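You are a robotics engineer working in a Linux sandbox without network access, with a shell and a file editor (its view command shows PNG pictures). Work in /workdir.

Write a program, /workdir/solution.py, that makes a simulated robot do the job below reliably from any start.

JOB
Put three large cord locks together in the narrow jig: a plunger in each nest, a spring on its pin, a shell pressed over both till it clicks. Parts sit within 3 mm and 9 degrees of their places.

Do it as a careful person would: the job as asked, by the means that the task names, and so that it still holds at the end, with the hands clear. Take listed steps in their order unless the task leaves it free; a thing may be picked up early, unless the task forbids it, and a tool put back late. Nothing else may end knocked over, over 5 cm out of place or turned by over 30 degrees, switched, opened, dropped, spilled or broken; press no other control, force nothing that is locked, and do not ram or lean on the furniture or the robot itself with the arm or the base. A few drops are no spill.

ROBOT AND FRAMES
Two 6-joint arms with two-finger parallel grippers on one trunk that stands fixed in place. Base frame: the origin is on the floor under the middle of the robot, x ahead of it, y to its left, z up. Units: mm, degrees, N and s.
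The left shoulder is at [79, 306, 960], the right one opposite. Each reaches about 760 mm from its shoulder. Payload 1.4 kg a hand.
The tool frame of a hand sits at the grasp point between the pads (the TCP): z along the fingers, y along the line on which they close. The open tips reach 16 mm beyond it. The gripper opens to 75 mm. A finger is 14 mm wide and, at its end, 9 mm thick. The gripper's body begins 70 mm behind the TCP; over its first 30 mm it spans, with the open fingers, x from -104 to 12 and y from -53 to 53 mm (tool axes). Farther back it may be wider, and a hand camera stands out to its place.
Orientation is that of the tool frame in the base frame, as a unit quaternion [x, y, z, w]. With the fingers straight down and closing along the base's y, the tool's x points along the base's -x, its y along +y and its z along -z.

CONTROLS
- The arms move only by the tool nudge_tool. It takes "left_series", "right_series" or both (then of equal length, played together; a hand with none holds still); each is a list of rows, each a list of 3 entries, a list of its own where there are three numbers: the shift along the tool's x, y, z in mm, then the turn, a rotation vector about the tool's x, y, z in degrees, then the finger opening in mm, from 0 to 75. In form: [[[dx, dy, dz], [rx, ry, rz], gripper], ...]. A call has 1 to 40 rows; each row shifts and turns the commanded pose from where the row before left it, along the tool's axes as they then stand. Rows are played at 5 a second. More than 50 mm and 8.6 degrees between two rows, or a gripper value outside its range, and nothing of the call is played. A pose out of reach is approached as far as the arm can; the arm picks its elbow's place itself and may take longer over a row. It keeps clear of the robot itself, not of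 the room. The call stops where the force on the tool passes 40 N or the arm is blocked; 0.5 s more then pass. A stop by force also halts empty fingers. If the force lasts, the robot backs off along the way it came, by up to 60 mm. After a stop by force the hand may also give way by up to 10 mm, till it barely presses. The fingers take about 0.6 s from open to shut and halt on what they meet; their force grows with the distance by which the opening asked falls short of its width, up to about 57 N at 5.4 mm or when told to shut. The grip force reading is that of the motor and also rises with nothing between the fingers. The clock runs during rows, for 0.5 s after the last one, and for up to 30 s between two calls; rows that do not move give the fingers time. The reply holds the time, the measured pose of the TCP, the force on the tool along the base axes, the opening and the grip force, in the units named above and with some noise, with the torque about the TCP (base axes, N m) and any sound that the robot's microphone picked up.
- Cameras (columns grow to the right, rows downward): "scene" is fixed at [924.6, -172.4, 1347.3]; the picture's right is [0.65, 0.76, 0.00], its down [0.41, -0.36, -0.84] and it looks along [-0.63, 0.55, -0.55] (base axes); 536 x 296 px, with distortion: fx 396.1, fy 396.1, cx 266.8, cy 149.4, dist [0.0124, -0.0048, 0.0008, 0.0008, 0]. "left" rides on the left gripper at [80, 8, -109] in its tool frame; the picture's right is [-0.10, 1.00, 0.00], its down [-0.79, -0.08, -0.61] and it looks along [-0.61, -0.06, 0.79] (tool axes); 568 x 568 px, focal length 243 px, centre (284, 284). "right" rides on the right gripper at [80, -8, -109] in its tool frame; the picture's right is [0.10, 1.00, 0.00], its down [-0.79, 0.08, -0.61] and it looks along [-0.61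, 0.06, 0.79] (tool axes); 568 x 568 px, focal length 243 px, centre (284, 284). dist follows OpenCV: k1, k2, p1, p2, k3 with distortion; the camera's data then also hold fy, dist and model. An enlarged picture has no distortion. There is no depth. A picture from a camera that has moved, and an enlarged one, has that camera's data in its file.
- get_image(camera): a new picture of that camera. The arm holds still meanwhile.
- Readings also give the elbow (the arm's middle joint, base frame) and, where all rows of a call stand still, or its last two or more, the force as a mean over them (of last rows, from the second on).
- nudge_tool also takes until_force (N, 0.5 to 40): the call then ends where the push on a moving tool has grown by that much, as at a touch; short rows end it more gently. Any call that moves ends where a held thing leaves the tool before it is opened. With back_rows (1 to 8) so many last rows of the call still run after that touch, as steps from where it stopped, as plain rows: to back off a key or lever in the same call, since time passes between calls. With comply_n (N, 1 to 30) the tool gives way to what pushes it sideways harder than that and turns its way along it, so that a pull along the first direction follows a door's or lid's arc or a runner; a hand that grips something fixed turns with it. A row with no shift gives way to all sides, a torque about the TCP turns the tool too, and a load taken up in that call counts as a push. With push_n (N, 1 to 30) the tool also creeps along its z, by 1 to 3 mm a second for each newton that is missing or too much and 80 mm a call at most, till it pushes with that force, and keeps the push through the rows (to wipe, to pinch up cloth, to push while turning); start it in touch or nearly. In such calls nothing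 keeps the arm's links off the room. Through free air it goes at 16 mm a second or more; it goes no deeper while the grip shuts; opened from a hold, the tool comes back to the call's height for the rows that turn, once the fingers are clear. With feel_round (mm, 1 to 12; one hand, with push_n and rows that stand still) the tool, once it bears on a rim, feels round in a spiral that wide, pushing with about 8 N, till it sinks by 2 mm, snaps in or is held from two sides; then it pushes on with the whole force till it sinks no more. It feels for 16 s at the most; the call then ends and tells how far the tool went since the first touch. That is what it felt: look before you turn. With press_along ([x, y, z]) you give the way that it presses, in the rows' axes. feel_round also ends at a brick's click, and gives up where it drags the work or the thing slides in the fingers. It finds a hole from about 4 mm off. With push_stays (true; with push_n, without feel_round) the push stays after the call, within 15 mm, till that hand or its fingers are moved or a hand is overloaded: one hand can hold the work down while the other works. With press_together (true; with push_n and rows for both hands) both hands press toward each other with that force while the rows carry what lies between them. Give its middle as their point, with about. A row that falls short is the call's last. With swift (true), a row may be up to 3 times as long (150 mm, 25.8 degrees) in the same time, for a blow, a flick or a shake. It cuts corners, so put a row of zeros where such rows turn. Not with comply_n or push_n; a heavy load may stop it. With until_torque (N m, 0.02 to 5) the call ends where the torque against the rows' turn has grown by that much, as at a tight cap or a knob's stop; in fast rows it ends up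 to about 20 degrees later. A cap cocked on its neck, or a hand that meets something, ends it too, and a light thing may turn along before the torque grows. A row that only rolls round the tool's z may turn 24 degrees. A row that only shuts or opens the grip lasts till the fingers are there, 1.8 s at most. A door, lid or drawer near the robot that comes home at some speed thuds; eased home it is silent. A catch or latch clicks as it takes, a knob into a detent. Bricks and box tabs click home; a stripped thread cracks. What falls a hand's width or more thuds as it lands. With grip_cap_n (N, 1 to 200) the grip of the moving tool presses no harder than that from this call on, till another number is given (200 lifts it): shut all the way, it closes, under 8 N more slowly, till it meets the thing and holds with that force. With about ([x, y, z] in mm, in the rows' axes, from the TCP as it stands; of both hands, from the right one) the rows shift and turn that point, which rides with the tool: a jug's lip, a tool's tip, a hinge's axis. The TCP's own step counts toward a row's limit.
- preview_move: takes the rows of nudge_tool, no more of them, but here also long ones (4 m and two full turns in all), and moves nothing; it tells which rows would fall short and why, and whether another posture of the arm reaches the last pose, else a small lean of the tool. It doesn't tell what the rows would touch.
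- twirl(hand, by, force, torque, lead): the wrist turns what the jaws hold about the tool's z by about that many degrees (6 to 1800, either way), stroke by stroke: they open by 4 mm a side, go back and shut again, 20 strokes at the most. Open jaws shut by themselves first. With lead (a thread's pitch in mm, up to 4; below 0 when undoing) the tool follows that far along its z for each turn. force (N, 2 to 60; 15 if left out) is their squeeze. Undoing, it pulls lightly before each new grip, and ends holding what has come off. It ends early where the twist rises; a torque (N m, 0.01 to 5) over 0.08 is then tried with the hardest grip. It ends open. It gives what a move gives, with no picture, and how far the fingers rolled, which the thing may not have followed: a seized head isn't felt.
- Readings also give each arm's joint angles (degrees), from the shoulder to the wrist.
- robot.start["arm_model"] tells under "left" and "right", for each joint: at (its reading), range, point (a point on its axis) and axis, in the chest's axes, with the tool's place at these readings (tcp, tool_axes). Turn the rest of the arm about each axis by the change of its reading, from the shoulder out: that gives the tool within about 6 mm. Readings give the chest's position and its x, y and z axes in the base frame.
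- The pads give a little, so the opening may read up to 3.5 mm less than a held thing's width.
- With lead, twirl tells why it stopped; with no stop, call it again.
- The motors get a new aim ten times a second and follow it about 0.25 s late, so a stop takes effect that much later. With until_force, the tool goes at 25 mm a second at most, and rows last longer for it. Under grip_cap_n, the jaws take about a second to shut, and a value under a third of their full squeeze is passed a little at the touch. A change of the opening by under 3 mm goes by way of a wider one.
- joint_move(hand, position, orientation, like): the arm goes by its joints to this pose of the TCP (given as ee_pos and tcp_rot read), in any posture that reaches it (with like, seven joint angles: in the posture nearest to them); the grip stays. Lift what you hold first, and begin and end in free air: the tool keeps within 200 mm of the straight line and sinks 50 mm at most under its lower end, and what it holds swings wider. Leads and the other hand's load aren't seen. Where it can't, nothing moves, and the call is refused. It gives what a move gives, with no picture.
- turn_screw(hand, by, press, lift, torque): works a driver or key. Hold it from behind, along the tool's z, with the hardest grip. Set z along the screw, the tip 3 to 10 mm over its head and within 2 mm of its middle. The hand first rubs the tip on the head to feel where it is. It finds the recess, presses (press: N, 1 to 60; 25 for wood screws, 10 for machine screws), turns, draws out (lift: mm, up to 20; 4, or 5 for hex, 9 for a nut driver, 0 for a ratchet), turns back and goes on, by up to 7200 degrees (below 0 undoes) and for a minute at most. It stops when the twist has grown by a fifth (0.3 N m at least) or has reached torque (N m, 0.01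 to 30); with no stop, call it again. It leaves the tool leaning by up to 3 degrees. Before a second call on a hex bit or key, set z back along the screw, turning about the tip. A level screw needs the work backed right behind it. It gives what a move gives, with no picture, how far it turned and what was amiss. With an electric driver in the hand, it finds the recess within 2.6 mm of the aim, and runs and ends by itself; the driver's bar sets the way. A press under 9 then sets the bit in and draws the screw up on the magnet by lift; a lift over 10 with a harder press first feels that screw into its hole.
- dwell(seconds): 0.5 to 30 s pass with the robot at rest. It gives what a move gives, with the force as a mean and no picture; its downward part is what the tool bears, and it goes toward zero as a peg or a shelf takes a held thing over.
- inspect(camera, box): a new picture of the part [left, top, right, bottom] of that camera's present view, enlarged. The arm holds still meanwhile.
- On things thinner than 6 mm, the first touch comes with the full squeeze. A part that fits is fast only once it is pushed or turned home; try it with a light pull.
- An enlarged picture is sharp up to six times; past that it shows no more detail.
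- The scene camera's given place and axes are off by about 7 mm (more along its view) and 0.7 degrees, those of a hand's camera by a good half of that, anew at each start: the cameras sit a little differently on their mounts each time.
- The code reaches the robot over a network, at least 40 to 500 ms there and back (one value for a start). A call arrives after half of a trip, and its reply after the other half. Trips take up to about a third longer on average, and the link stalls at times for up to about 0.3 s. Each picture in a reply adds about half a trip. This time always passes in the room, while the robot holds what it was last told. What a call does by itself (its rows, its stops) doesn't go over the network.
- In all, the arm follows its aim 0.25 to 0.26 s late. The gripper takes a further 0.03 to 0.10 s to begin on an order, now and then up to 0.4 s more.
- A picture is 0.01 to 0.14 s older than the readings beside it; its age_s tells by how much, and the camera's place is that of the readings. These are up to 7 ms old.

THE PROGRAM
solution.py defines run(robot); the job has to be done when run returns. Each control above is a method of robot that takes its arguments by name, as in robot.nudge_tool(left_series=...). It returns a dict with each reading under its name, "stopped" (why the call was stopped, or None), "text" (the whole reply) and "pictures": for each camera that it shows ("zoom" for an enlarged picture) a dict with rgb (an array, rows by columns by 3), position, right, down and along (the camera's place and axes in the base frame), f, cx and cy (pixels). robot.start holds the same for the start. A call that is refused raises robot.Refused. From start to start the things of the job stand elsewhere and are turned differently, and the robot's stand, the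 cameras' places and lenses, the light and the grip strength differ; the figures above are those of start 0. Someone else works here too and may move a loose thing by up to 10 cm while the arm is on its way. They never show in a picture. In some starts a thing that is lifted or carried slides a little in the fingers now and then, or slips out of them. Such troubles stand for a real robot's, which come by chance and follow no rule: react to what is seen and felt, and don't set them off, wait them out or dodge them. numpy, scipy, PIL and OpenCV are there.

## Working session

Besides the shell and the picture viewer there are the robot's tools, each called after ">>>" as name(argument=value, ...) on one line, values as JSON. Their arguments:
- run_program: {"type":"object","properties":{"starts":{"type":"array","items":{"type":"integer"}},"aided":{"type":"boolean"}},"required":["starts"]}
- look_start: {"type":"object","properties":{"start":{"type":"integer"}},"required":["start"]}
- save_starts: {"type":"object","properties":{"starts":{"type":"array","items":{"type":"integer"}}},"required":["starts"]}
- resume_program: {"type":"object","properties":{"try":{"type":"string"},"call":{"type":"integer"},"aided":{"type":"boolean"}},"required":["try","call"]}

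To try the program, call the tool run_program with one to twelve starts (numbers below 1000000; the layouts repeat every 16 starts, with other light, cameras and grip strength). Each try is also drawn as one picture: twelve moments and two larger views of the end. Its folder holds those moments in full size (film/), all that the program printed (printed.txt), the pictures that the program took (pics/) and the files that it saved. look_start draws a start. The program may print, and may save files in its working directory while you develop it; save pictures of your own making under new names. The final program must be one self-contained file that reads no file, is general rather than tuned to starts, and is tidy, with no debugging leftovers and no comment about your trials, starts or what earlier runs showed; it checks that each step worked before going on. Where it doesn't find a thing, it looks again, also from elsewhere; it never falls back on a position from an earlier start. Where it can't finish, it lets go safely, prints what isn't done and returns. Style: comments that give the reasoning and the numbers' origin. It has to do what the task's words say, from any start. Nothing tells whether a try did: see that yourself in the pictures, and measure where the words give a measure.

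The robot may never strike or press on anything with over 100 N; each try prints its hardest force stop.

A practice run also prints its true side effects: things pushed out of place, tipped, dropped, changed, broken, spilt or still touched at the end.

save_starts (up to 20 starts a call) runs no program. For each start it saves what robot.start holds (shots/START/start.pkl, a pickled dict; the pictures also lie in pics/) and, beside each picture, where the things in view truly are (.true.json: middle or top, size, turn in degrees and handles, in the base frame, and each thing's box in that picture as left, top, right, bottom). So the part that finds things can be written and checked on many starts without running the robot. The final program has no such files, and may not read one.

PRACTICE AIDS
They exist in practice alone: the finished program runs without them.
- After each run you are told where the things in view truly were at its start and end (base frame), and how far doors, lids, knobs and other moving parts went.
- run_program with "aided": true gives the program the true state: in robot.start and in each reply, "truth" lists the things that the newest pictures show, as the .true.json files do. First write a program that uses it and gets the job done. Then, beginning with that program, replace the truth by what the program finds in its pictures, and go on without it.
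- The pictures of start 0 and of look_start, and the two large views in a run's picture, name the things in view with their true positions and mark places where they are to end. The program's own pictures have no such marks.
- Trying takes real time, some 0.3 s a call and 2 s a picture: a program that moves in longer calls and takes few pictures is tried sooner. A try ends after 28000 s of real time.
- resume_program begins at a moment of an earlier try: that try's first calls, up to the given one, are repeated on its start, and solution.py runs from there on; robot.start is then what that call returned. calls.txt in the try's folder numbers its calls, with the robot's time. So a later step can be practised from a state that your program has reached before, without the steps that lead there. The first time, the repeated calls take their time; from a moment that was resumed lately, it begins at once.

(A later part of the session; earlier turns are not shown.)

```bash
cd /workdir/dev; cat p91_bench.py p92_job.py
```

```text
# ----------------------------------------------------------------------------
# The robot's picture of its work place. All poses are reckoned from the jig's.
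# ----------------------------------------------------------------------------
NESTS = range(3)


def miss(goal, actual, point=(0, 0, 0)):
    """How far a point (mm) and the turn (degrees) are off, in the goal's axes."""
    D = inv(goal) @ actual
    return np.r_[apply(D, point) - point, rotvec(D[:3, :3]) / DEG]


class Bench:
    def __init__(self, robot):
        self.arms = [Arm(robot, hand) for hand in ('left', 'right')]
        self.scene = Camera(robot, 'scene', Node(View(robot.start['pictures']['scene']).read))
        self.furniture = [Node(np.eye(4), block(*b)) for b in (CROSS_BAR, MAST)]
        self.blockers = self.furniture + [n for arm in self.arms for n in (arm.body, arm.limbs)]
        for camera in (self.scene, *(arm.camera for arm in self.arms)):
            camera.blockers = camera.whole.blockers = self.blockers
        self.jig = self.board = self.leaflet = None
        self.parts = []
        self.ghosts = []                      # parts that a closer look did not bear out
        self.unsure = set()                   # nests whose content is in doubt
        self.stale = True                     # something loose may lie elsewhere by now

    def survey(self):
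        """Set up the cameras and find the jig, the board and the leaflet."""
        for arm in self.arms:
            arm.calibrate()
            self.turn_aside(arm)
        if not any(self.find_jig(view, span) for view, span in self.overviews()):
            raise Mishap('the jig was not found')
        self.anchor()
        # The leaflet stands somewhere behind the jig, facing it.
        self.leaflet = Node(self.jig.T @ shift(0, 190, 0), LEAFLET)
        found = [Node(self.jig.T, block(*SIDEBOARD)), Node(self.jig.T @ NEXT_LEAFLET, LEAFLET), self.leaflet]
        self.furniture += found
        self.blockers += found
        slide_fit(self.scene.look(), self.leaflet, 90, 24, self.things)
        self.leaflet.reset(self.leaflet.T, None)

    @staticmethod
    def turn_aside(arm, share=1.0):
        """Swing the drawn-in arm outward, or a share of that way: this is safe before the room is known."""
        arm.follow(joint_line(arm.chain, arm.q, PARKED[arm.hand] * [share, 1, 1, 1, 1, 1], 35))

    def overviews(self):
        """Wide pictures, one after the other, each with how many mm a place in it may be off."""
        yield self.scene.look(), 30
        for arm in self.arms:
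            self.turn_aside(arm, -0.2)
            view = arm.look()
            self.turn_aside(arm)
            yield view, 90

    def find_jig(self, overview, span):
        """The brown board stands out best. The jig is about 138 mm behind it."""
        green, brown, _ = colours(overview.rgb)
        for guess in slab_guesses(overview, brown, green, TABLE + BOARD_TOP, (110, 64), 3):
            view, found = self.scene.look(guess[:3, 3] + TABLE * Z, 140 + span), []
            for turn in HALF_TURN:
                board = Node(shift(0, 0, TABLE) @ guess @ pose(turn), BOARD)
                support = slide_fit(view, board, span, 8)
                jig = Node(board.T @ shift(0, 138, 0), JIG_PLAIN)
                found.append((support + slide_fit(view, jig, 1.5 * span, 10, [board]), board, jig))
            support, board, jig = max(found, key=lambda f: f[0])
            if support > 1.3:
                self.board, self.jig = board, jig
                return True
        return False

    def anchor(self):
        """Settle the scene camera, the jig and the board together; from then on they are given."""
        cam, jig, board = self.scene.node, self.jig, self.board
        cam.reset(cam.local, spread(8, 0.8))
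        jig.shape = JIG
        views = [self.scene.look(T[:3, 3], 70) for T in (jig.T, board.T)]
        pairs = [(v, b) for v in views for b in (board, jig)]
        fit(pairs, blurs=(4, 3, 2, 1))
        jig.reset(jig.local, None)
        fit(pairs, blurs=(2, 1))
        for node in (cam, board):
            node.reset(node.local, None)

    def track(self):
        """Follow the board and the leaflet: they stand loose, so they may be moved or pushed."""
        whole, close = self.scene.look(), self.scene.look(self.board.T[:3, 3], 130)
        for view, thing, span, usual in ((whole, self.leaflet, 125, 0.55), (whole, self.board, 125, 0.55),
                                         (close, self.board, 6, 1.0)):
            probe, T = Probe(view, thing, self.things, 4, 4.0), thing.T
            if probe.n > 0.3 * probe.whole and probe.support() < usual:
                if slide_fit(view, thing, span, span / 4, self.things) > max(probe.support() + 0.1, 0.7):
                    self.stale |= norm(gap(thing.T, T)[:3]) > 6
                    T = thing.T
                thing.reset(T, None)

    # --- What is where ------------------------------------------------------
    @property
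    def things(self):
        return [self.jig, self.board, *self.parts]

    def loose(self, kind):
        return [p for p in self.parts if p.kind is kind and p.nest is None]

    def seated(self, kind, nest):
        return next((p for p in self.parts if p.kind is kind and p.nest == nest), None)

    def seat(self, kind, nest):
        """Where a part belongs: the spring and the shell go by the plunger, which has a little play."""
        plunger = None if kind is PLUNGER else self.seated(PLUNGER, nest)
        if plunger:
            return plunger.T @ shift(0, 0, kind.seat - PLUNGER.seat)
        return self.jig.T @ shift((nest - 1) * NEST_PITCH, 0, kind.seat)

    def nests_near(self, point, margin):
        x, y, _ = apply(inv(self.jig.T), point)
        return {n for n in NESTS if max(abs(x - (n - 1) * NEST_PITCH) - MOUTH[0], abs(y) - MOUTH[1]) < margin}

    def levels(self, point, margin):
        """The heights of the surfaces that lie within a margin of being under a point."""
        found, covered = [], False
        for thing, half, top in ((self.board, (110, 64), BOARD_TOP), (self.jig, (105, 26), NEST_FLOOR)):
            beyond = (np.abs(apply(inv(thing.T), point)[:2]) - half).max()
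            found += [TABLE + top] * bool(beyond < margin)
            covered |= beyond < -margin
        return found + [TABLE] * (not covered)

    def allowed(self, points):
        """Where on the table a part of this job may lie."""
        return ((outside(prism(self.jig.T, *WORK, (0, 99)), points) < 0)
                & (outside(leaflet_prism(self.leaflet.T, 8), points * [1, 1, 0] + TABLE * Z) > 0))

    def space(self, without=(), nest=None, extra=()):
        """The obstacles. Fingertips may come as close to the parts in `nest` as to the jig."""
        J, B = self.jig.T, self.board.T
        parts = [p for p in self.parts if p not in without and p.parent is None] + list(extra)
        floors = [prism(J, *MAT, (0, 0)), prism(B, (-110, 110), (-64, 64), (0, BOARD_TOP)),
                  prism(J, (-105, 105), (-26, 26), (0, NEST_FLOOR)), prism(J, (-128, 128), (-12, 12), (0, 6))]
        floors += [prism(J, (x - 19.7, x + 19.7), (-7.2, 7.2), (0, NEST_RIM)) for x in NEST_PITCH * np.arange(-1, 2)]
        floors += [prism_round(p) for p in parts if nest is not None and p.nest == nest]
        others = [prism_round(p) for p in parts if nest is None or p.nest != nest]
        others += [prism(B, *holder) for holder in BOARD_HOLDERS]
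        # What was not measured closely gets a margin.
        others += [leaflet_prism(self.leaflet.T, 12), leaflet_prism(J @ NEXT_LEAFLET, 12), prism(J, *SIDEBOARD, 15),
                   prism(J, *NEXT_PLACE, 5), prism(np.eye(4), *CROSS_BAR, 10)]
        return Space(floors, others)

    def spots(self, step, inset):
        return apply(self.jig.T, grid(*[np.arange(low + inset, high - inset, step) for low, high in WORK], [1.0]))

    def free_spots(self):
        """A dozen places on the mat, well apart, where a part can be set down in the scene camera's sight."""
        spots = self.spots(15, 50)
        room = self.space().gaps(spots)[:, 1:].min(1)
        seen = self.scene.whole.inside(self.scene.whole.project(spots), 12) & ~hidden(
            spots, self.scene.node.T[:3, 3], [self.jig, self.board, *self.furniture])
        merit = np.minimum(room, 90) - 30 * ~seen - 0.05 * np.linalg.norm(spots - self.jig.T[:3, 3], axis=1)
        spots, merit = spots[room > 33], merit[room > 33]
        return [spots[k] - Z for k in peaks(spots, merit, 70, 12)]

    # --- Getting about ------------------------------------------------------
    def park(self, but=None):
        for arm in self.arms:
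            if arm is not but and np.abs(arm.q - PARKED[arm.hand]).max() > 5 * DEG:
                self.drive(arm, PARKED[arm.hand])

    def travel(self, arm, q):
        """Go to joint readings, with the other arm out of the way."""
        self.park(but=arm)
        self.drive(arm, q)

    def drive(self, arm, q):
        # A part may stand anywhere unseen: on the board it is 37 mm high.
        space = Space([], [*self.space().planes, prism(self.jig.T, *MAT, (0, 33))])
        path = route(arm, q, space, next((p for p in self.parts if p.parent is arm.tool), None))
        if path is None:
            raise Mishap(f'no clear way was found for the {arm.hand} arm')
        arm.follow(path)
        if norm(gap(arm.chain.forward(q), arm.read)[:3]) > 20:
            raise Mishap(f'the {arm.hand} arm did not get there')

    def vantage(self, target, arms, merit):
        """Bring a hand's camera to where it looks down on a point past its fingers. merit(eye) rates a place."""
        options, space = [], self.space()
        for arm in arms:
            toward = heading(arm.chain.points[0] - target)
            views = grid([230, 290, 370, 470, 580], [28, 40, 52], [-70, -45, -20, 0, 20, 45, 70])
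            tools = []
            for far, slant, side in views:
                R = rot(Z * (toward + side * DEG)) @ rot(Y * slant * DEG)
                tool = R @ rot(X * np.pi) @ rot(Y * 12 * DEG)
                tools.append(pose(tool, target + far * R[:, 2] - tool @ arm.given_mount[:3, 3]))
            q, room = arm.chain.inverse(np.array(tools))
            clear = np.minimum(space.hand(np.array(tools), hand_balls(60), 40).min(0), space.links(arm.chain, q))
            for k in np.nonzero((room > 6 * DEG) & (q[:, 2] > 40 * DEG) & (clear > 35))[0]:
                eye = apply(tools[k], arm.given_mount[:3, 3])
                # A place that this arm has looked from before has less to add.
                used = sum(np.abs(q[k] - before).max() < 8 * DEG for before in arm.lookouts)
                options.append((merit(eye) - views[k] @ [1 / 300, 0, 0] - abs(views[k, 2]) / 400 - 0.3 * used
                                - 0.2 * (not arm.error.places), arm, q[k]))
        if not options:
            raise Mishap('no place was found to look from')
        _, arm, q = max(options, key=lambda o: o[0])
        arm.lookouts.append(q)
        self.travel(arm, q)
        self.fix(arm)
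        return arm

    def fix(self, arm):
        """Find the hand's true pose from a whole picture of the jig and the board."""
        view = arm.look()
        restore = remember([arm.tool])
        # Before the first fix the readings may be 6 degrees off, later under 2.
        support = register(view, arm.tool, [self.jig, self.board], 2 if arm.error.places else 7, self.parts,
                           1 if arm.error.places else 3)
        if support < 0.72:
            restore()
        arm.sync()
        return support

    def introduce(self, arm):
        """An arm does no fine work before its readings have been checked against the jig."""
        for x in (0, 80, -80):
            if not arm.error.places:
                self.vantage(apply(self.jig.T, [x, -70, 0]), [arm], lambda eye: 0.0)
        if not arm.error.places:
            raise Mishap(f'the {arm.hand} hand did not find the jig')

    # --- Taking stock -------------------------------------------------------
    def complete(self):
        return all(sum(p.kind is kind and p.doubt < 5 for p in self.parts) >= len(NESTS) for kind in KINDS)

    def note(self, view):
        """Forget the loose parts that a view shows to be gone, and add those that are new in it."""
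        for part in [p for p in self.parts if p.parent is None and (p.nest is None or p.kind is not SPRING)]:
            trial = Part(part.kind, part.T, spread(1, 2))
            others = [t for t in self.things if t is not part]
            fit([(view.frozen(), trial)], others, (3, 2, 1), 3.0)
            share = judge(view, trial, others)[0]
            if share is not None and share < 0.55:
                if part.nest is None:
                    self.parts.remove(part)
                elif not self.seated(SHELL, part.nest) or part.kind is SHELL:
                    self.unsure.add(part.nest)
        for part in find_parts(view, self.allowed, self.levels, self.parts, [self.jig, self.board]):
            part.doubt += 5 * sum(g.kind is part.kind and norm(g.T[:3, 3] - part.T[:3, 3]) < 6 for g in self.ghosts)
            nests = self.nests_near(part.T[:3, 3], 2)
            self.unsure |= nests
            self.parts += [] if nests else [part]
        for kind in KINDS:
            ranked = sorted((p for p in self.parts if p.kind is kind), key=lambda p: p.doubt)
            self.parts = [p for p in self.parts if p not in ranked[len(NESTS):] or p.doubt < 1.5]

    def review(self, looks):
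        """Find the loose parts with the scene camera and then, while some are missing, with the hands."""
        self.park()
        self.track()
        spots = self.spots(10, 0)
        spots = spots[self.allowed(spots)]
        spots[:, 2] = [self.levels(s, 0)[0] + 4 for s in spots]

        def shown(view):
            return view.inside(view.project(spots)) & ~view.blocked(spots, self.things)

        seen = shown(self.scene.whole)
        self.note(self.scene.scan(np.r_[spots[seen], spots[seen] + 30 * Z], 3.0))
        self.stale = False
        # A spring is easily missed against the jig and the board, and most parts lie near them.
        nearness = np.exp(-(np.linalg.norm(spots - apply(self.jig.T, [0, -60, 0]), axis=1) / 220) ** 2)
        chance = nearness * np.where(seen, 0.04 + 0.2 * (self.space().gaps(spots)[:, 1:3].min(1) < 20), 1)
        close = np.linalg.norm(spots[:, None] - spots[None, ::3], axis=2) < 100
        for _ in range(looks):
            if self.complete() or self.unsure:
                return
            k = (chance @ close).argmax()
            near = close[:, k]
            arm = self.vantage(spots[::3][k], self.arms, lambda eye: 3 * np.average(
                ~hidden(spots[near], eye, [*self.things, self.leaflet]), weights=chance[near]))
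            if arm.error.places:
                whole = arm.camera.whole
                view = arm.camera.scan(spots[near & whole.inside(whole.project(spots))], 3.2)
< truncated lines 285-387 >
....kind, held.T, arm.tool.T, 10, 48,
                                     [t for t in bench.things if t is not held])
            if share > max(seen[own, held, seek] or 0, 0.6):
                held.reset(inv(arm.tool.T) @ T, spread([1, 0.3, 1], [1, 3, 1]))
                seen = dict(zip(sights, observe([(view, body, 0) for view, body, _ in sights], bench.things)))
        for body in bodies:
            results = [seen[view, body, seek] for view in (scene, own)]
            if not any(results) and (body is held or results != [None, None]):
                bench.unsure |= {body.nest} - {None}
                raise Mishap(f'the {body.kind.name} is not where it should be')
        return own

    def approach(self, goal, error, stages, look):
        """Come down in stages to goal(height), looking and correcting at each till error(height) is small."""
        stage, again = 0, [0] * len(stages)
        while stage < len(stages):
            height, limits = stages[stage]
            self.arm.descend(goal(height), touch=stage > 0)
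            look(stage)
            # The joints' slack is of the order of the limits, so these widen a little with each try.
            if np.abs(error(height) / limits).max() < 1 + 0.1 * min(again[stage], 5):
                stage += 1
                continue
            again[stage] += 1
            if again[stage] > 7:
                raise Mishap('the hand did not get to its place')
            if stage and self.arm.tool.T[2, 3] - goal(height)[2, 3] > 2:
                stage -= 1                    # it has come to rest on something

    def hover(self, tool, least):
        """Travel to at least so high over a pose, and as high as it takes to be 8 mm clear of all."""
        bench, arm = self.bench, self.arm
        tools = np.array([shift(0, 0, least + more) @ tool for more in range(0, 50, 5)])
        clear = bench.space().hand(tools, hand_balls(round(arm.opening))).min(0)
        goal = tools[np.where(arm.chain.inverse(tools)[1] > 2 * DEG, clear, -99).argmax()]
        way = gap(goal, arm.tool.T)
        if norm(way[:3]) > 8 or norm(way[3:]) > 8 * DEG:
            bench.travel(arm, arm.joints(goal))
            bench.fix(arm)

    # --- Taking ---------------------------------------------------------------
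    def grudge(self, arm, part, tools):
        """Further costs for grasps: where one has failed, other parts and other grasps go first."""
        costs = np.zeros(len(tools))
        for other, T in self.failed:
            if norm(apply(T, FINGER_TIP * Z) - part.T[:3, 3]) < 25:
                costs += 1 + 3 * (other is arm) * ((tools[:, :3, :3] * T[:3, :3]).sum((1, 2)) > 1 + 2 * np.cos(20 * DEG))
        return costs

    def confirm(self, part):
        """Identify a loose part anew, from close by and from two sides."""
        bench, arm = self.bench, self.arm
        bench.track()
        own, scene = views = arm.look(part.T[:3, 3], 55), bench.scene.look(part.T[:3, 3], 40)
        bench.parts.remove(part)
        observe([(own, bench.jig, 2), (own, bench.board, 2), (scene, arm.body, 3)], [*bench.things, part])
        arm.sync()
        found = identify(views, own.project(part.T[:3, 3]), [SPRING] if part.kind is SPRING else [PLUNGER, SHELL],
                         bench.levels, bench.things)
        if found is None:
            bench.ghosts.append(part)
            bench.stale = True
            raise Mishap(f'the {part.kind.name} does not lie where it was seen')
        bench.parts.append(found)
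        observe([(view, found, 0) for view in views], bench.things)
        return found

    def reach_for(self, grasp):
        """Bring the open hand over a part. Returns how far the fingertips are to go below its top."""
        part, self.arm = grasp.part, grasp.arm
        self.bench.introduce(self.arm)
        tool = part.T @ grasp.grip
        space = self.bench.space(without=[part], nest=part.nest)
        for play in (6.0, 4.5, grasp.play):
            self.arm.opening = min(grasp.span + 2 * play, 75)
            if (space.hand(tool[None], hand_balls(grasp.span, play))[:, 0]
                    >= np.minimum(space.hand(tool[None], hand_balls(grasp.span, grasp.play))[:, 0], 4) - 0.01).all():
                break
        depth = highest(part.T, part.shape) - lowest(tool, finger_shape(self.arm.opening)) + 1.5
        self.hover(tool, depth + 20)
        return depth

    def fetch(self, kind, nest):
        """Take up a part for this step: a loose one, or the one that does not sit right in the nest."""
        bench, part = self.bench, self.bench.seated(kind, nest)
        if not part and not any(p.doubt < 5 for p in bench.loose(kind)):
            bench.review(8)
            if bench.unsure:
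                return
        parts = [part] if part else bench.loose(kind)
        if not parts:
            raise Mishap(f'no {kind.name} was found')
        self.planner = Planner(bench, kind, nest)
        grasp = self.planner.grasp(parts, self.grudge)
        if grasp is None:
            bench.stale = True
            raise Mishap(f'no way was found to take a {kind.name}')
        attempt = grasp.arm, grasp.part.T @ grasp.grip
        try:
            self.reach_for(grasp)
            if not part:
                part = self.confirm(grasp.part)
                plan = self.planner.grasp([part], self.grudge) if part.kind is kind and not bench.stale else None
                if plan is None or plan.cost > grasp.cost + 2 + 8 * (len(parts) == 1):
                    return
                grasp = plan
            self.take(grasp)
        except Mishap:
            self.failed.append(attempt)
            bench.unsure |= {grasp.part.nest} - {None}
            raise

    def take(self, grasp):
        arm, part, kind = grasp.arm, grasp.part, grasp.part.kind
        depth = self.reach_for(grasp)

        def goal(height):
            return shift(0, 0, height) @ part.T @ grasp.grip

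        # The pads have 10 mm to catch the part with; a spring is only 5 wide.
        slack, play = 1.0 if kind is SPRING else 1.5, (arm.opening - grasp.span) / 2
        self.approach(goal, lambda height: miss(goal(height), arm.tool.T, 12 * Z),
                      [(depth + 2, (2.5, max(play - 2, 0.8), 2.5, 4, 5, 4)), (0, (slack, 1.3, slack, 3, 4, 3))],
                      lambda stage: self.watch([part]))
        before = inv(arm.tool.T) @ part.T
        arm.grip(grasp.width - kind.squeeze)
        if arm.empty or arm.width > (grasp.span if grasp.rough else grasp.width) + 1.5:
            raise Mishap(f'the grip is not as wide as the {kind.name}')
        # The pads centre the part and square it up.
        if arm.width < grasp.width + 1.5:
            across = before[:3, :3] @ grasp.axis
            before = pose(swing(across, Y * np.sign(across[1])) @ before[:3, :3], before[:3, 3])
        before[1, 3] = 0
        part.parent, self.held, self.offers = arm.tool, part, 0
        part.reset(before, spread([1.0, 0.2, 1.0], [1.0, 3.0, 1.0]) * (9 if grasp.rough else 1))
        if kind is SHELL and part.nest is not None and (
                part.clicked or miss(self.bench.seat(kind, part.nest), part.T)[2] < 4):
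            self.press()
        else:
            part.nest, part.home = None, False
            arm.rise(depth + 12)
            self.watch([part], True)

    # --- Placing --------------------------------------------------------------
    def deliver(self):
        """Put the held part in its nest. If that cannot be done with this hold, set it down for another."""
        wanted = (self.held.kind, self.nest) in self.next_steps() and self.nest not in self.bench.unsure
        self.offers += 1
        if self.offers > 6:
            self.put_away()
            return
        target, final = self.planner.target(self.arm, self.held, 0 if wanted and self.offers <= 3 else np.inf)
        if final:
            self.insert(target)
        else:
            self.set_down(target)

    def lower(self, place, stages, below=()):
        """Carry the held part to place(), a pose in level axes, and bring it down there in stages."""
        bench, part, hold = self.bench, self.held, self.held.local

        def goal(height):
            return shift(0, 0, height) @ place() @ inv(part.local)

        def error(height):
            T = shift(0, 0, height) @ place()
            level = pose(bench.jig.T[:3, :3], T[:3, 3])
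            return miss(level, part.T @ inv(T) @ level, -part.kind.height(T[:3, :3]) * Z)

        def look(stage):
            view = self.watch([*below, part], stage is None)
            slip = miss(hold, part.local)
            if norm(slip[:3]) > 3 or norm(slip[3:]) > 7:
                raise Mishap(f'the {part.kind.name} has slid in the fingers')
            if part.kind is SHELL and below and not stage:
                if spring_shows(view, below[0], [t for t in bench.things if t is not below[0]]) is False:
                    bench.unsure.add(self.nest)
                    raise Mishap('the spring is not on its pin')

        self.hover(goal(0), stages[0][0] + 14)
        look(None)
        self.approach(goal, error, stages, look)

    def insert(self, target):
        bench, part, kind, nest = self.bench, self.held, self.held.kind, self.nest
        twin = inv(bench.seat(kind, nest)) @ target
        self.lower(lambda: bench.seat(kind, nest) @ twin, STAGES[kind],
                   [] if kind is PLUNGER else [bench.seated(PLUNGER, nest)])
        part.nest = nest
        if kind is SHELL:
            self.press()
        else:
            self.let_go()
            bench.examine(nest, self.arm)

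    def press(self):
        """Push the held shell down, harder step by step till it clicks, and let go."""
        arm, shell = self.arm, self.held
        arm.sounds.clear()
        arm.grip(0)
        arm.sink(max(miss(self.bench.seat(SHELL, shell.nest), shell.T)[2] - 1.5, 0))
        push = 0
        for harder in PUSHES:
            if not shell.clicked and arm.load < PUSHES[-1] or not push:
                arm.bear_down(push, harder)
                push = harder
                shell.clicked |= any(word in sound for sound in arm.sounds for word in ('snap', 'click'))
        arm.bear_down(push, 0)
        self.let_go()
        self.bench.examine(shell.nest, arm)

    def set_down(self, target):
        part = self.held
        self.lower(lambda: target, [(5.0, (8, 8, 2.0, 3, 3, ANY))])
        self.arm.sink(lowest(part.T, part.shape) - TABLE - 0.3)
        self.let_go()
        self.confirm(part)

    def put_away(self):
        """Set down by touch what the hand holds, as it is, on the nearest free spot."""
        bench, arm = self.bench, self.arm
        base, tip = arm.chain.points[0], apply(arm.tool.T, FINGER_TIP * Z)
        tools = []
        for spot in bench.free_spots():
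            turn = screw(Z, tip, heading(spot - base) - heading(tip - base))
            tools.append(shift(spot + 6 * Z - tip) @ turn @ arm.tool.T)
        tools = np.array(tools)
        costs = tool_costs(arm, tools, round(arm.width + 1), bench.space(), bench.scene.node.T[:3, 3], 1.0)
        self.hover(tools[costs.argmin()], 40)
        while arm.load < TOUCH and lowest(arm.tool.T, finger_shape(arm.width)) > TABLE + 4:
            arm.sink(2.5)
        self.let_go()
        bench.stale = True

    def let_go(self):
        arm, part = self.arm, self.held
        T = part.T
        self.bench.unsure |= {part.nest} - {None}
        part.parent = self.held = None
        part.reset(T, spread(1, 3))
        arm.grip(arm.width + 9)
        arm.rise(highest(T, part.shape) - lowest(arm.tool.T, finger_shape(arm.width)) + 14)

    # --- The whole job --------------------------------------------------------
    def recover(self):
        """Get the hand into free air after a mishap, and find out whether it still holds its part."""
        bench, arm, part = self.bench, self.arm, self.held
        if arm is None:
            return
        if part and part.nest is not None:
            self.let_go()
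        elif not part and not arm.empty:
            arm.grip(arm.width + 6)
        arm.rise(max(TABLE + 60 - lowest(arm.tool.T, finger_shape(arm.width)), 0) + 15 * (part is not None))
        if self.held and arm.empty:
            bench.parts.remove(part)
            bench.unsure |= bench.nests_near(part.T[:3, 3], 30)
            bench.stale, self.held = True, None
        elif self.held:
            self.offers += 1
            if self.offers <= 6:
                bench.fix(arm)
                self.watch([part], True)

    def undone(self):
        return [step for step in self.order if not (self.bench.seated(*step) and self.bench.seated(*step).home)]

    def next_steps(self):
        """The first open step of each nest, in order. A nest that keeps giving trouble waits, then is given up."""
        firsts = {}
        for kind, nest in self.undone():
            firsts.setdefault(nest, (kind, nest))
        return sorted((step for step in firsts.values() if self.setbacks[step[1]] < 20),
                      key=lambda step: self.setbacks[step[1]] // 5)

    def advance(self):
        """Do the next thing that is due. Returns False if there is none."""
        bench = self.bench
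        if bench.leaflet is None:
            if self.setbacks[None] >= 3:
                return False
            bench.survey()
            self.order = best_order(bench)
        elif self.held:
            self.deliver()
        elif bench.unsure:
            bench.examine(min(bench.unsure))
        elif bench.stale:
            bench.review(4)
        elif self.next_steps():
            kind, self.nest = self.next_steps()[0]
            self.fetch(kind, self.nest)
        else:
            return False
        return True

    def work(self):
        troubled = checked = False
        for _ in range(200):
            try:
                if troubled:
                    self.recover()
                troubled = False
                if not self.advance():
                    if checked:
                        return
                    self.bench.stale = checked = True
            except Exception as trouble:
                print('Setback:', trouble)
                troubled = True
                self.setbacks[self.nest] += 1
                if sum(self.setbacks.values()) > 60:
                    return

    def finish(self):
        """Leave both hands empty and out of the way, and tell what is not done."""
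        for step in (self.recover, lambda: self.held and self.put_away(), self.bench.park):
            try:
                step()
            except Exception as trouble:
                print('While clearing away:', trouble)
        for kind, nest in self.undone():
            print(f'Not done: the {kind.name} of nest {nest + 1}.')
        if not self.undone():
            print('All three cord locks are put together.')


def run(robot):
    job = Job(robot)
    job.work()
    job.finish()
```

```bash
cd /workdir/dev; cat p1_geom.py p2_shape.py p3_models.py
```

```text
import collections
import copy
import functools

import cv2
import numpy as np
from scipy.linalg import block_diag
from scipy.spatial import ConvexHull
from scipy.spatial.transform import Rotation

# ----------------------------------------------------------------------------
# Geometry. Poses are 4 x 4 matrices, lengths mm, angles radians unless named deg.
# ----------------------------------------------------------------------------
X, Y, Z = np.eye(3)
DEG = np.pi / 180


def norm(v):
    return float(np.linalg.norm(v))


def unit(v):
    v = np.asarray(v, float)
    return v / np.maximum(np.linalg.norm(v, axis=-1, keepdims=True), 1e-12)


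def rot(v):
    """Rotation matrix of a rotation vector."""
    return cv2.Rodrigues(np.array(v, float))[0]


def rotvec(R):
    return Rotation.from_matrix(R).as_rotvec()


def pose(R=None, p=(0, 0, 0)):
    T = np.eye(4)
    if R is not None:
        T[:3, :3] = R
    T[:3, 3] = p
    return T


def shift(*p):
    return pose(None, p[0] if len(p) == 1 else p)


def inv(T):
    return pose(T[:3, :3].T, -T[:3, :3].T @ T[:3, 3])


def apply(T, points):
    return np.asarray(points, float) @ T[:3, :3].T + T[:3, 3]


def nudged(T, d):
    """T shifted by d[:3] and turned about its own origin by d[3:], in the outer axes."""
    return pose(rot(d[3:]) @ T[:3, :3], T[:3, 3] + d[:3])


def gap(A, B):
    """The d for which nudged(B, d) is A."""
    return np.r_[A[:3, 3] - B[:3, 3], rotvec(A[:3, :3] @ B[:3, :3].T)]


def screw(axis, point, by):
    R = rot(axis * by)
    return pose(R, point - R @ point)


def skew(v):
    return np.array([[0, -v[2], v[1]], [v[2], 0, -v[0]], [-v[1], v[0], 0.0]])


def angle(a, b):
    return float(np.arccos(np.clip(unit(a) @ unit(b), -1, 1)))


def swing(a, b):
    """The least rotation that takes direction a to direction b."""
    return rot(unit(np.cross(a, b)) * angle(a, b))


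def heading(v):
    return float(np.arctan2(v[1], v[0]))


def box(x, y, z):
    """Corners of a box; each side is a (low, high) pair or a half width."""
    sides = [s if np.ndim(s) else (-s, s) for s in (x, y, z)]
    return np.array([[a, b, c] for a in sides[0] for b in sides[1] for c in sides[2]], float)


class Shape:
    """What a thing looks like: its edges, and the convex solids that can hide edges."""

    def __init__(self):
        self.edges = np.zeros((0, 4, 3))      # two ends and the normals of the two faces
        self.sharp = np.zeros(0, bool)        # seen also where both faces look at the camera
        self.bright = np.zeros(0, bool)       # as an outline, brighter than what is behind it
        self.owner = np.zeros(0, int)         # the solid that cannot hide this edge
        self.solids, self.balls = [], []      # each solid's planes, and a ball that holds it
        self.cuts = []                        # boxes cut out of the first solid's edges
        self.corners = np.zeros((0, 3))

    def _add(self, edges, sharp, bright, owner):
        n = len(edges)
        self.edges = np.concatenate([self.edges, edges])
        self.sharp = np.r_[self.sharp, np.broadcast_to(sharp, n)]
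        self.bright = np.r_[self.bright, np.full(n, bright)]
        self.owner = np.r_[self.owner, np.full(n, owner)]

    def solid(self, points, edges=True, hides=True, crease=50, bright=False):
        points = np.asarray(points, float)
        hull = ConvexHull(points)
        self.corners = np.r_[self.corners, points[hull.vertices]]
        if hides:
            self.solids.append(np.unique(hull.equations.round(5), axis=0))
            middle = (points.min(0) + points.max(0)) / 2
            self.balls.append((middle, np.linalg.norm(points - middle, axis=1).max()))
        if edges:
            face, side = np.nonzero(hull.neighbors > np.arange(len(hull.neighbors))[:, None])
            n0, n1 = hull.equations[face, :3], hull.equations[hull.neighbors[face, side], :3]
            ends = [points[hull.simplices[face, (side + k) % 3]] for k in (1, 2)]
            cos = (n0 * n1).sum(1)
            real = cos < 0.99999
            self._add(np.stack([*ends, n0, n1], 1)[real], cos[real] < np.cos(crease * DEG),
                      bright, len(self.solids) - 1 if hides else -1)
        return self

    def line(self, points, facing, owner=-1):
        """A sharp edge along a polyline, seen from the side that `facing` points to."""
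        p = np.asarray(points, float)
        n = np.broadcast_to(unit(facing), p[1:].shape)
        self._add(np.stack([p[:-1], p[1:], n, n], 1), True, False, owner)
        return self

    def probe(self, *args):
        return Probe(*args)

    def hides(self, points, eye, margin=-0.15, owner=None):
        """Which points lie behind or inside a solid (grown by margin), seen from eye."""
        hidden = np.zeros(len(points), bool)
        rays = unit(points - eye)
        for k, (planes, (middle, radius)) in enumerate(zip(self.solids, self.balls)):
            near = (middle - eye) @ (middle - eye) - (rays @ (middle - eye)) ** 2 < (radius + 1) ** 2
            if owner is not None:
                near &= owner != k
            if not near.any():
                continue
            at_point = points[near] @ planes[:, :3].T + planes[:, 3] - margin
            at_eye = planes[:, :3] @ eye + planes[:, 3] - margin
            with np.errstate(divide='ignore', invalid='ignore'):
                t = at_point / (at_point - at_eye)
            enter = np.where(at_point > 0, np.where(at_eye > 0, 2, t), 0).max(1)
            leave = np.where((at_point <= 0) & (at_eye > 0), t, 1).min(1)
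            hidden[near] |= enter < leave
        return hidden

    def samples(self, eye, step):
        """Points on the edges seen from eye, with directions and outward normals (or zeros)."""
        a, b, n0, n1 = self.edges.transpose(1, 0, 2)
        sight = unit(eye - (a + b) / 2)
        f0, f1 = (n0 * sight).sum(1), (n1 * sight).sum(1)
        outline = f0 * f1 < 0
        # A crease next to a face that is seen nearly edge-on cannot be told from the outline.
        seen = outline | (self.sharp & (np.minimum(f0, f1) > 0.12))
        a, d = a[seen], (b - a)[seen]
        ends = np.cumsum(np.linalg.norm(np.cross(d, sight[seen]), axis=1))
        at = np.arange(step / 2, ends[-1] if len(ends) else 0, step)
        i = np.searchsorted(ends, at)
        starts = np.r_[0, ends][i]
        points = a[i] + d[i] * ((at - starts) / (ends[i] - starts))[:, None]
        out = ((n0 + n1) * (outline & self.bright)[:, None])[seen][i]
        owner = self.owner[seen][i]
        keep = ~self.hides(points, eye, owner=owner)
        for low, high in self.cuts:
            keep &= ~((points > low) & (points < high)).all(1)
        return points[keep], unit(d[i])[keep], out[keep]


# ----------------------------------------------------------------------------
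# The things. All sizes were measured from enlarged pictures.
# A part's frame: origin in its middle, x along its length, z up as it sits in the jig.
# The jig's and the board's: origin on the table, x along the length.
# ----------------------------------------------------------------------------
TABLE = 740.0
NEST_PITCH, NEST_FLOOR, NEST_RIM = 68.5, 16.8, 24.1
BOARD_TOP = 9.0
PLUNGER_HALF = np.array([15.33, 3.12, 11.4])
SHELL_HALF = np.array([20.83, 6.48, 14.04])
SPRING_HALF = np.array([2.6, 2.6, 8.4])
NOTCH_FLOOR, PIN_TIP = 3.34, 12.95
MOUTH = 15.8, 3.5
FINGER_TIP = 16.0


def rectangle(a, b, z, x=0.0):
    return [[x - a, -b, z], [x + a, -b, z], [x + a, b, z], [x - a, b, z], [x - a, -b, z]]


def oval(a, b, power, y, count=40):
    t = (np.arange(count) + 0.5) * 2 * np.pi / count
    r = (np.abs(np.cos(t)) ** power + np.abs(np.sin(t)) ** power) ** (-1 / power)
    return np.c_[a * r * np.cos(t), np.full(count, y), b * r * np.sin(t)]


def hole(x, y, z, radius):
    t = np.linspace(0, 2 * np.pi, 17)
    return np.c_[x + radius * np.cos(t), np.full(17, y), z + radius * np.sin(t)]


def disc(radius, z, count=12, x=0.0, y=0.0):
    t = np.arange(count) * 2 * np.pi / count
    return np.c_[x + radius * np.cos(t), y + radius * np.sin(t), np.full(count, z)]


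def jig_shape(detail=True):
    shape = Shape().solid(box(105.1, 26.0, (0, NEST_FLOOR)))
    # The foot of the bar lies in its own soft shadow, which would pull the fit outward.
    shape.cuts = [([-106, -27, -1], [106, 27, 0.5])]
    for side in (-1, 1):
        shape.solid(box((side * 105.1, side * 127.4), 12, (0, 3.6)))
    for x in NEST_PITCH * np.arange(-1, 2):
        shape.solid(box((x - 19.65, x + 19.65), 7.18, (NEST_FLOOR, NEST_RIM)), hides=not detail)
        if detail:
            shape.line(rectangle(17.1, 4.94, NEST_RIM, x), Z).line(rectangle(15.8, 3.5, 22.5, x), Z)
            for side in (-1, 1):
                for (a, b), (c, d) in ((((-19.65, 19.65), (3.5, 7.18)), ((-19.65, 19.65), (4.94, 7.18))),
                                       (((15.8, 19.65), (-7.18, 7.18)), ((17.1, 19.65), (-7.18, 7.18)))):
                    shape.solid(np.r_[box(a, b, (NEST_FLOOR, 22.5)), box(c, d, (NEST_FLOOR, NEST_RIM))]
                                * [side, side, 1] + [x, 0, 0], edges=False)
    return shape


# The board's holders as boxes: for shells, springs and plungers.
BOARD_HOLDERS = [((x - a, x + a), (y - b, y + b), (BOARD_TOP, top)) for x in (-75.4, 0, 75.4)
                 for a, y, b, top in ((14.4, 46.5, 3.0, 30.5), (1.2, 2.0, 1.2, 16.5), (18.6, -43.5, 5.7, 14.9))]


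def board_shape():
    shape = Shape().solid(box(110, 64, (0.8, BOARD_TOP)))
    for k, holder in enumerate(BOARD_HOLDERS):
        if k % 3 != 1:
            shape.solid(box(*holder))
    return shape


def plunger_shape():
    a, h, b = PLUNGER_HALF
    notch = 3.36
    shape = Shape().solid(np.concatenate([oval(a - inset, b - inset, 5.2, side * y, 48) for side in (-1, 1)
                                          for y, inset in ((h, 0.58), (h - 0.58, 0))]),
                          crease=180, bright=True, hides=False)
    shape.cuts = [([-notch + 0.1, -5, 10], [notch - 0.1, -1.6, 12]), ([-notch + 0.1, 1.6, 10], [notch - 0.1, 5, 12])]
    shape.solid(box(a - 2, h - 0.1, (2 - b, NOTCH_FLOOR)), edges=False)
    for side in (-1, 1):
        shape.solid(np.r_[box((side * notch, side * 10), h - 0.1, (2 - b, b - 0.4)),
                          box((side * notch, side * (a - 1)), h - 0.1, (4 - b, b - 4))], edges=False)
        y = side * h
        shape.line(hole(-8.71, y, 4.24, 3.83), side * Y).line(hole(8.71, y, 4.24, 3.83), side * Y)
        shape.line([[-notch, y, b - 0.5], [-notch, y, NOTCH_FLOOR], [notch, y, NOTCH_FLOOR],
                    [notch, y, b - 0.5]], side * Y)
        shape.line([[side * notch, 0.5 - h, b], [side * notch, h - 0.5, b]], Z)
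    return shape.solid(np.r_[disc(1.37, NOTCH_FLOOR), disc(1.37, 10.9), disc(0.58, PIN_TIP)], crease=180)


def shell_shape():
    a, h, b = SHELL_HALF
    rings = ((h, 2.94), (5.44, 0.94), (3.48, 0))
    shape = Shape().solid(np.concatenate([oval(a - inset, b - inset, 2.63, side * y)
                                          for side in (-1, 1) for y, inset in rings]), crease=180, bright=True)
    for side in (-1, 1):
        y = side * h
        shape.line(hole(-8.73, y, 0, 3.68), side * Y, 0).line(hole(8.73, y, 0, 3.68), side * Y, 0)
        shape.line([[-0.9, y, -3.55], [0.9, y, -3.55], [0.9, y, 2.6], [-0.9, y, 2.6], [-0.9, y, -3.55]],
                   side * Y, 0)
    # The mouth follows the rounded underside.
    x = np.linspace(-MOUTH[0], MOUTH[0], 9)
    lip = np.c_[x, np.full(9, MOUTH[1]), -b * (1 - np.abs(x / a) ** 2.63) ** (1 / 2.63)]
    rim = np.r_[lip, lip[::-1] * [1, -1, 1], lip[:1]]
    for ends in zip(rim, rim[1:]):
        shape.line(ends, np.mean(ends, 0) * [0.035, 0.04, 0] - Z, 0)
    return shape


# A finger's cross-sections in the tool frame, y counted from the pad's face.
FINGER = np.array([[(5.4, 3.7, -50), (7.2, 22.9, -50), (-63.1, 23.2, -50), (-63.8, 4.7, -50)],
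                   [(4.0, 0.5, -12.8), (6.8, 7.65, -12.8), (-30.1, 7.8, -12.8), (-29.8, 0.67, -12.8)],
                   [(5.2, 0, 16), (5.95, 2.76, 16), (-5.0, 2.3, 16), (-5.2, -0.13, 16)]])


def finger_shape(width):
    shape = Shape()
    for side in (-1, 1):
        root, knee, tip = (FINGER + Y * width / 2) * [1, side, 1]
        shape.solid(np.r_[root, knee], crease=180).solid(np.r_[knee, tip], crease=180)
    shape.cuts = [([-200, -200, -200], [200, 200, -25]), ([-200, -200, -13.2], [200, 200, -12.4])]
    return shape


def hand_shape(width):
    """The fingers with the gripper's body behind them, for what they hide."""
    shape = finger_shape(width)
    for side in (-1, 1):
        shape.solid(box((-70, 8), side * (width / 2 + np.array([0, 27])), (-75, -49)), edges=False)
    return shape.solid(box((-104, 12), 56, (-110, -62)), edges=False).solid(
        box((-80, -8), 36, (-260, -100)), edges=False)


class Coil(Shape):
    """A spring has no outline of its own: it is fitted as a cylinder to the patch of its wires."""

    def probe(self, view, body, *rest):
        # The patch's border is only good to 0.6 mm: both sides must keep pulling.
        return Probe(view.wires(body.T), body, *rest, soft=0.6)


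def leaflet_shape():
    """An A3 sheet that leans back by 30 degrees on a stand."""
    sheet = [[-210, -96.5, 0], [-210, 55, 264], [210, 55, 264], [210, -96.5, 0], [-210, -96.5, 0]]
    return Shape().solid(np.r_[sheet, box(210, 96.5, (0, 0))], edges=False).line(sheet, [0, -0.87, 0.5], 0)


def block(x, y, z):
    return Shape().solid(box(x, y, z), edges=False)


JIG, JIG_PLAIN, BOARD, LEAFLET = jig_shape(), jig_shape(False), board_shape(), leaflet_shape()
# The jig is screwed to the bench, so the bench's own things are given in the jig's frame:
# the mat, the part of it that belongs to this job, the sideboard and the next work place.
MAT = (-700, 280), (-320, 400)
WORK = (-310, 280), (-320, 200)
SIDEBOARD = (290, 800), (-97, 900), (0, 306)
NEXT_PLACE = (-700, -315), (-320, 100), (0, 45)
NEXT_LEAFLET = shift(-487, 192, 0)
# The robot's cross bar and mast, in the base frame.
CROSS_BAR = (-165, 165), (-430, 430), (785, 850)
MAST = (-35, 35), (-35, 35), (850, 1600)


class Kind:
    """A kind of part.

    rests: how it can lie on a level surface: the turn from upright, and the yaws that differ.
    twins: the turns that leave it looking the same.
    grips: the axis that the fingers close along, the point that they aim at, and a cost.
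    bite: how far the fingertips reach beyond that point.
    squeeze: by how many mm the fingers are asked to shut further than the part is thick.
    seat: the height of its middle over the table when it is in its place.
    drop: how far above that place it is let go.
    """

    def __init__(self, name, shape, half, rests, twins, grips, bite, squeeze, seat, drop=0.0):
        self.name, self.shape, self.half, self.grips = name, shape, half, grips
        self.rests = [(rot(turn * DEG), span * DEG) for turn, span in rests]
        self.twins = np.array([pose(R) for R in twins])
        self.bite, self.squeeze, self.seat, self.drop = bite, squeeze, seat, drop

    def height(self, R):
        """Of its middle over the surface that it rests on."""
        return float(-(self.shape.corners @ R[2]).min())


HALF_TURN = [np.eye(3), rot(Z * np.pi)]
PLUNGER = Kind('plunger', plunger_shape(), PLUNGER_HALF, [(0 * X, 180), (90 * X, 360), (90 * Y, 360)], HALF_TURN,
               [(Y, 5.5 * Z, 0.0), (X, 3 * Z, 1.5)] + [(a * Z, b * 8.5 * X, 4.0) for a in (-1, 1) for b in (-1, 1)],
               bite=4.0, squeeze=3.0, seat=NEST_FLOOR + PLUNGER_HALF[2] + 0.6)
SPRING = Kind('spring', Coil().solid(np.r_[disc(2.6, -8.4, 24), disc(2.6, 8.4, 24)], hides=False, crease=180,
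                                     bright=True), SPRING_HALF, [(0 * X, 1), (90 * X, 180)],
              [rot(X * end) @ rot(Z * yaw) for end in (0, np.pi) for yaw in np.arange(0, 360, 10) * DEG],
              [(Y, 5.2 * Z, 0.0)], bite=3.0, squeeze=3.2, seat=PLUNGER.seat + NOTCH_FLOOR + SPRING_HALF[2],
              drop=4.5)
SHELL = Kind('shell', shell_shape(), SHELL_HALF, [(0 * X, 180), (90 * X, 360), (180 * X, 180)], HALF_TURN,
             [(Y, 3 * Z, 0.0), (X, 0 * Z, 1.5), (Z, 0 * Z, 2.0), (-Z, 0 * Z, 2.0)],
             bite=6.0, squeeze=6.0, seat=PLUNGER.seat + 9.6)
KINDS = PLUNGER, SPRING, SHELL
```

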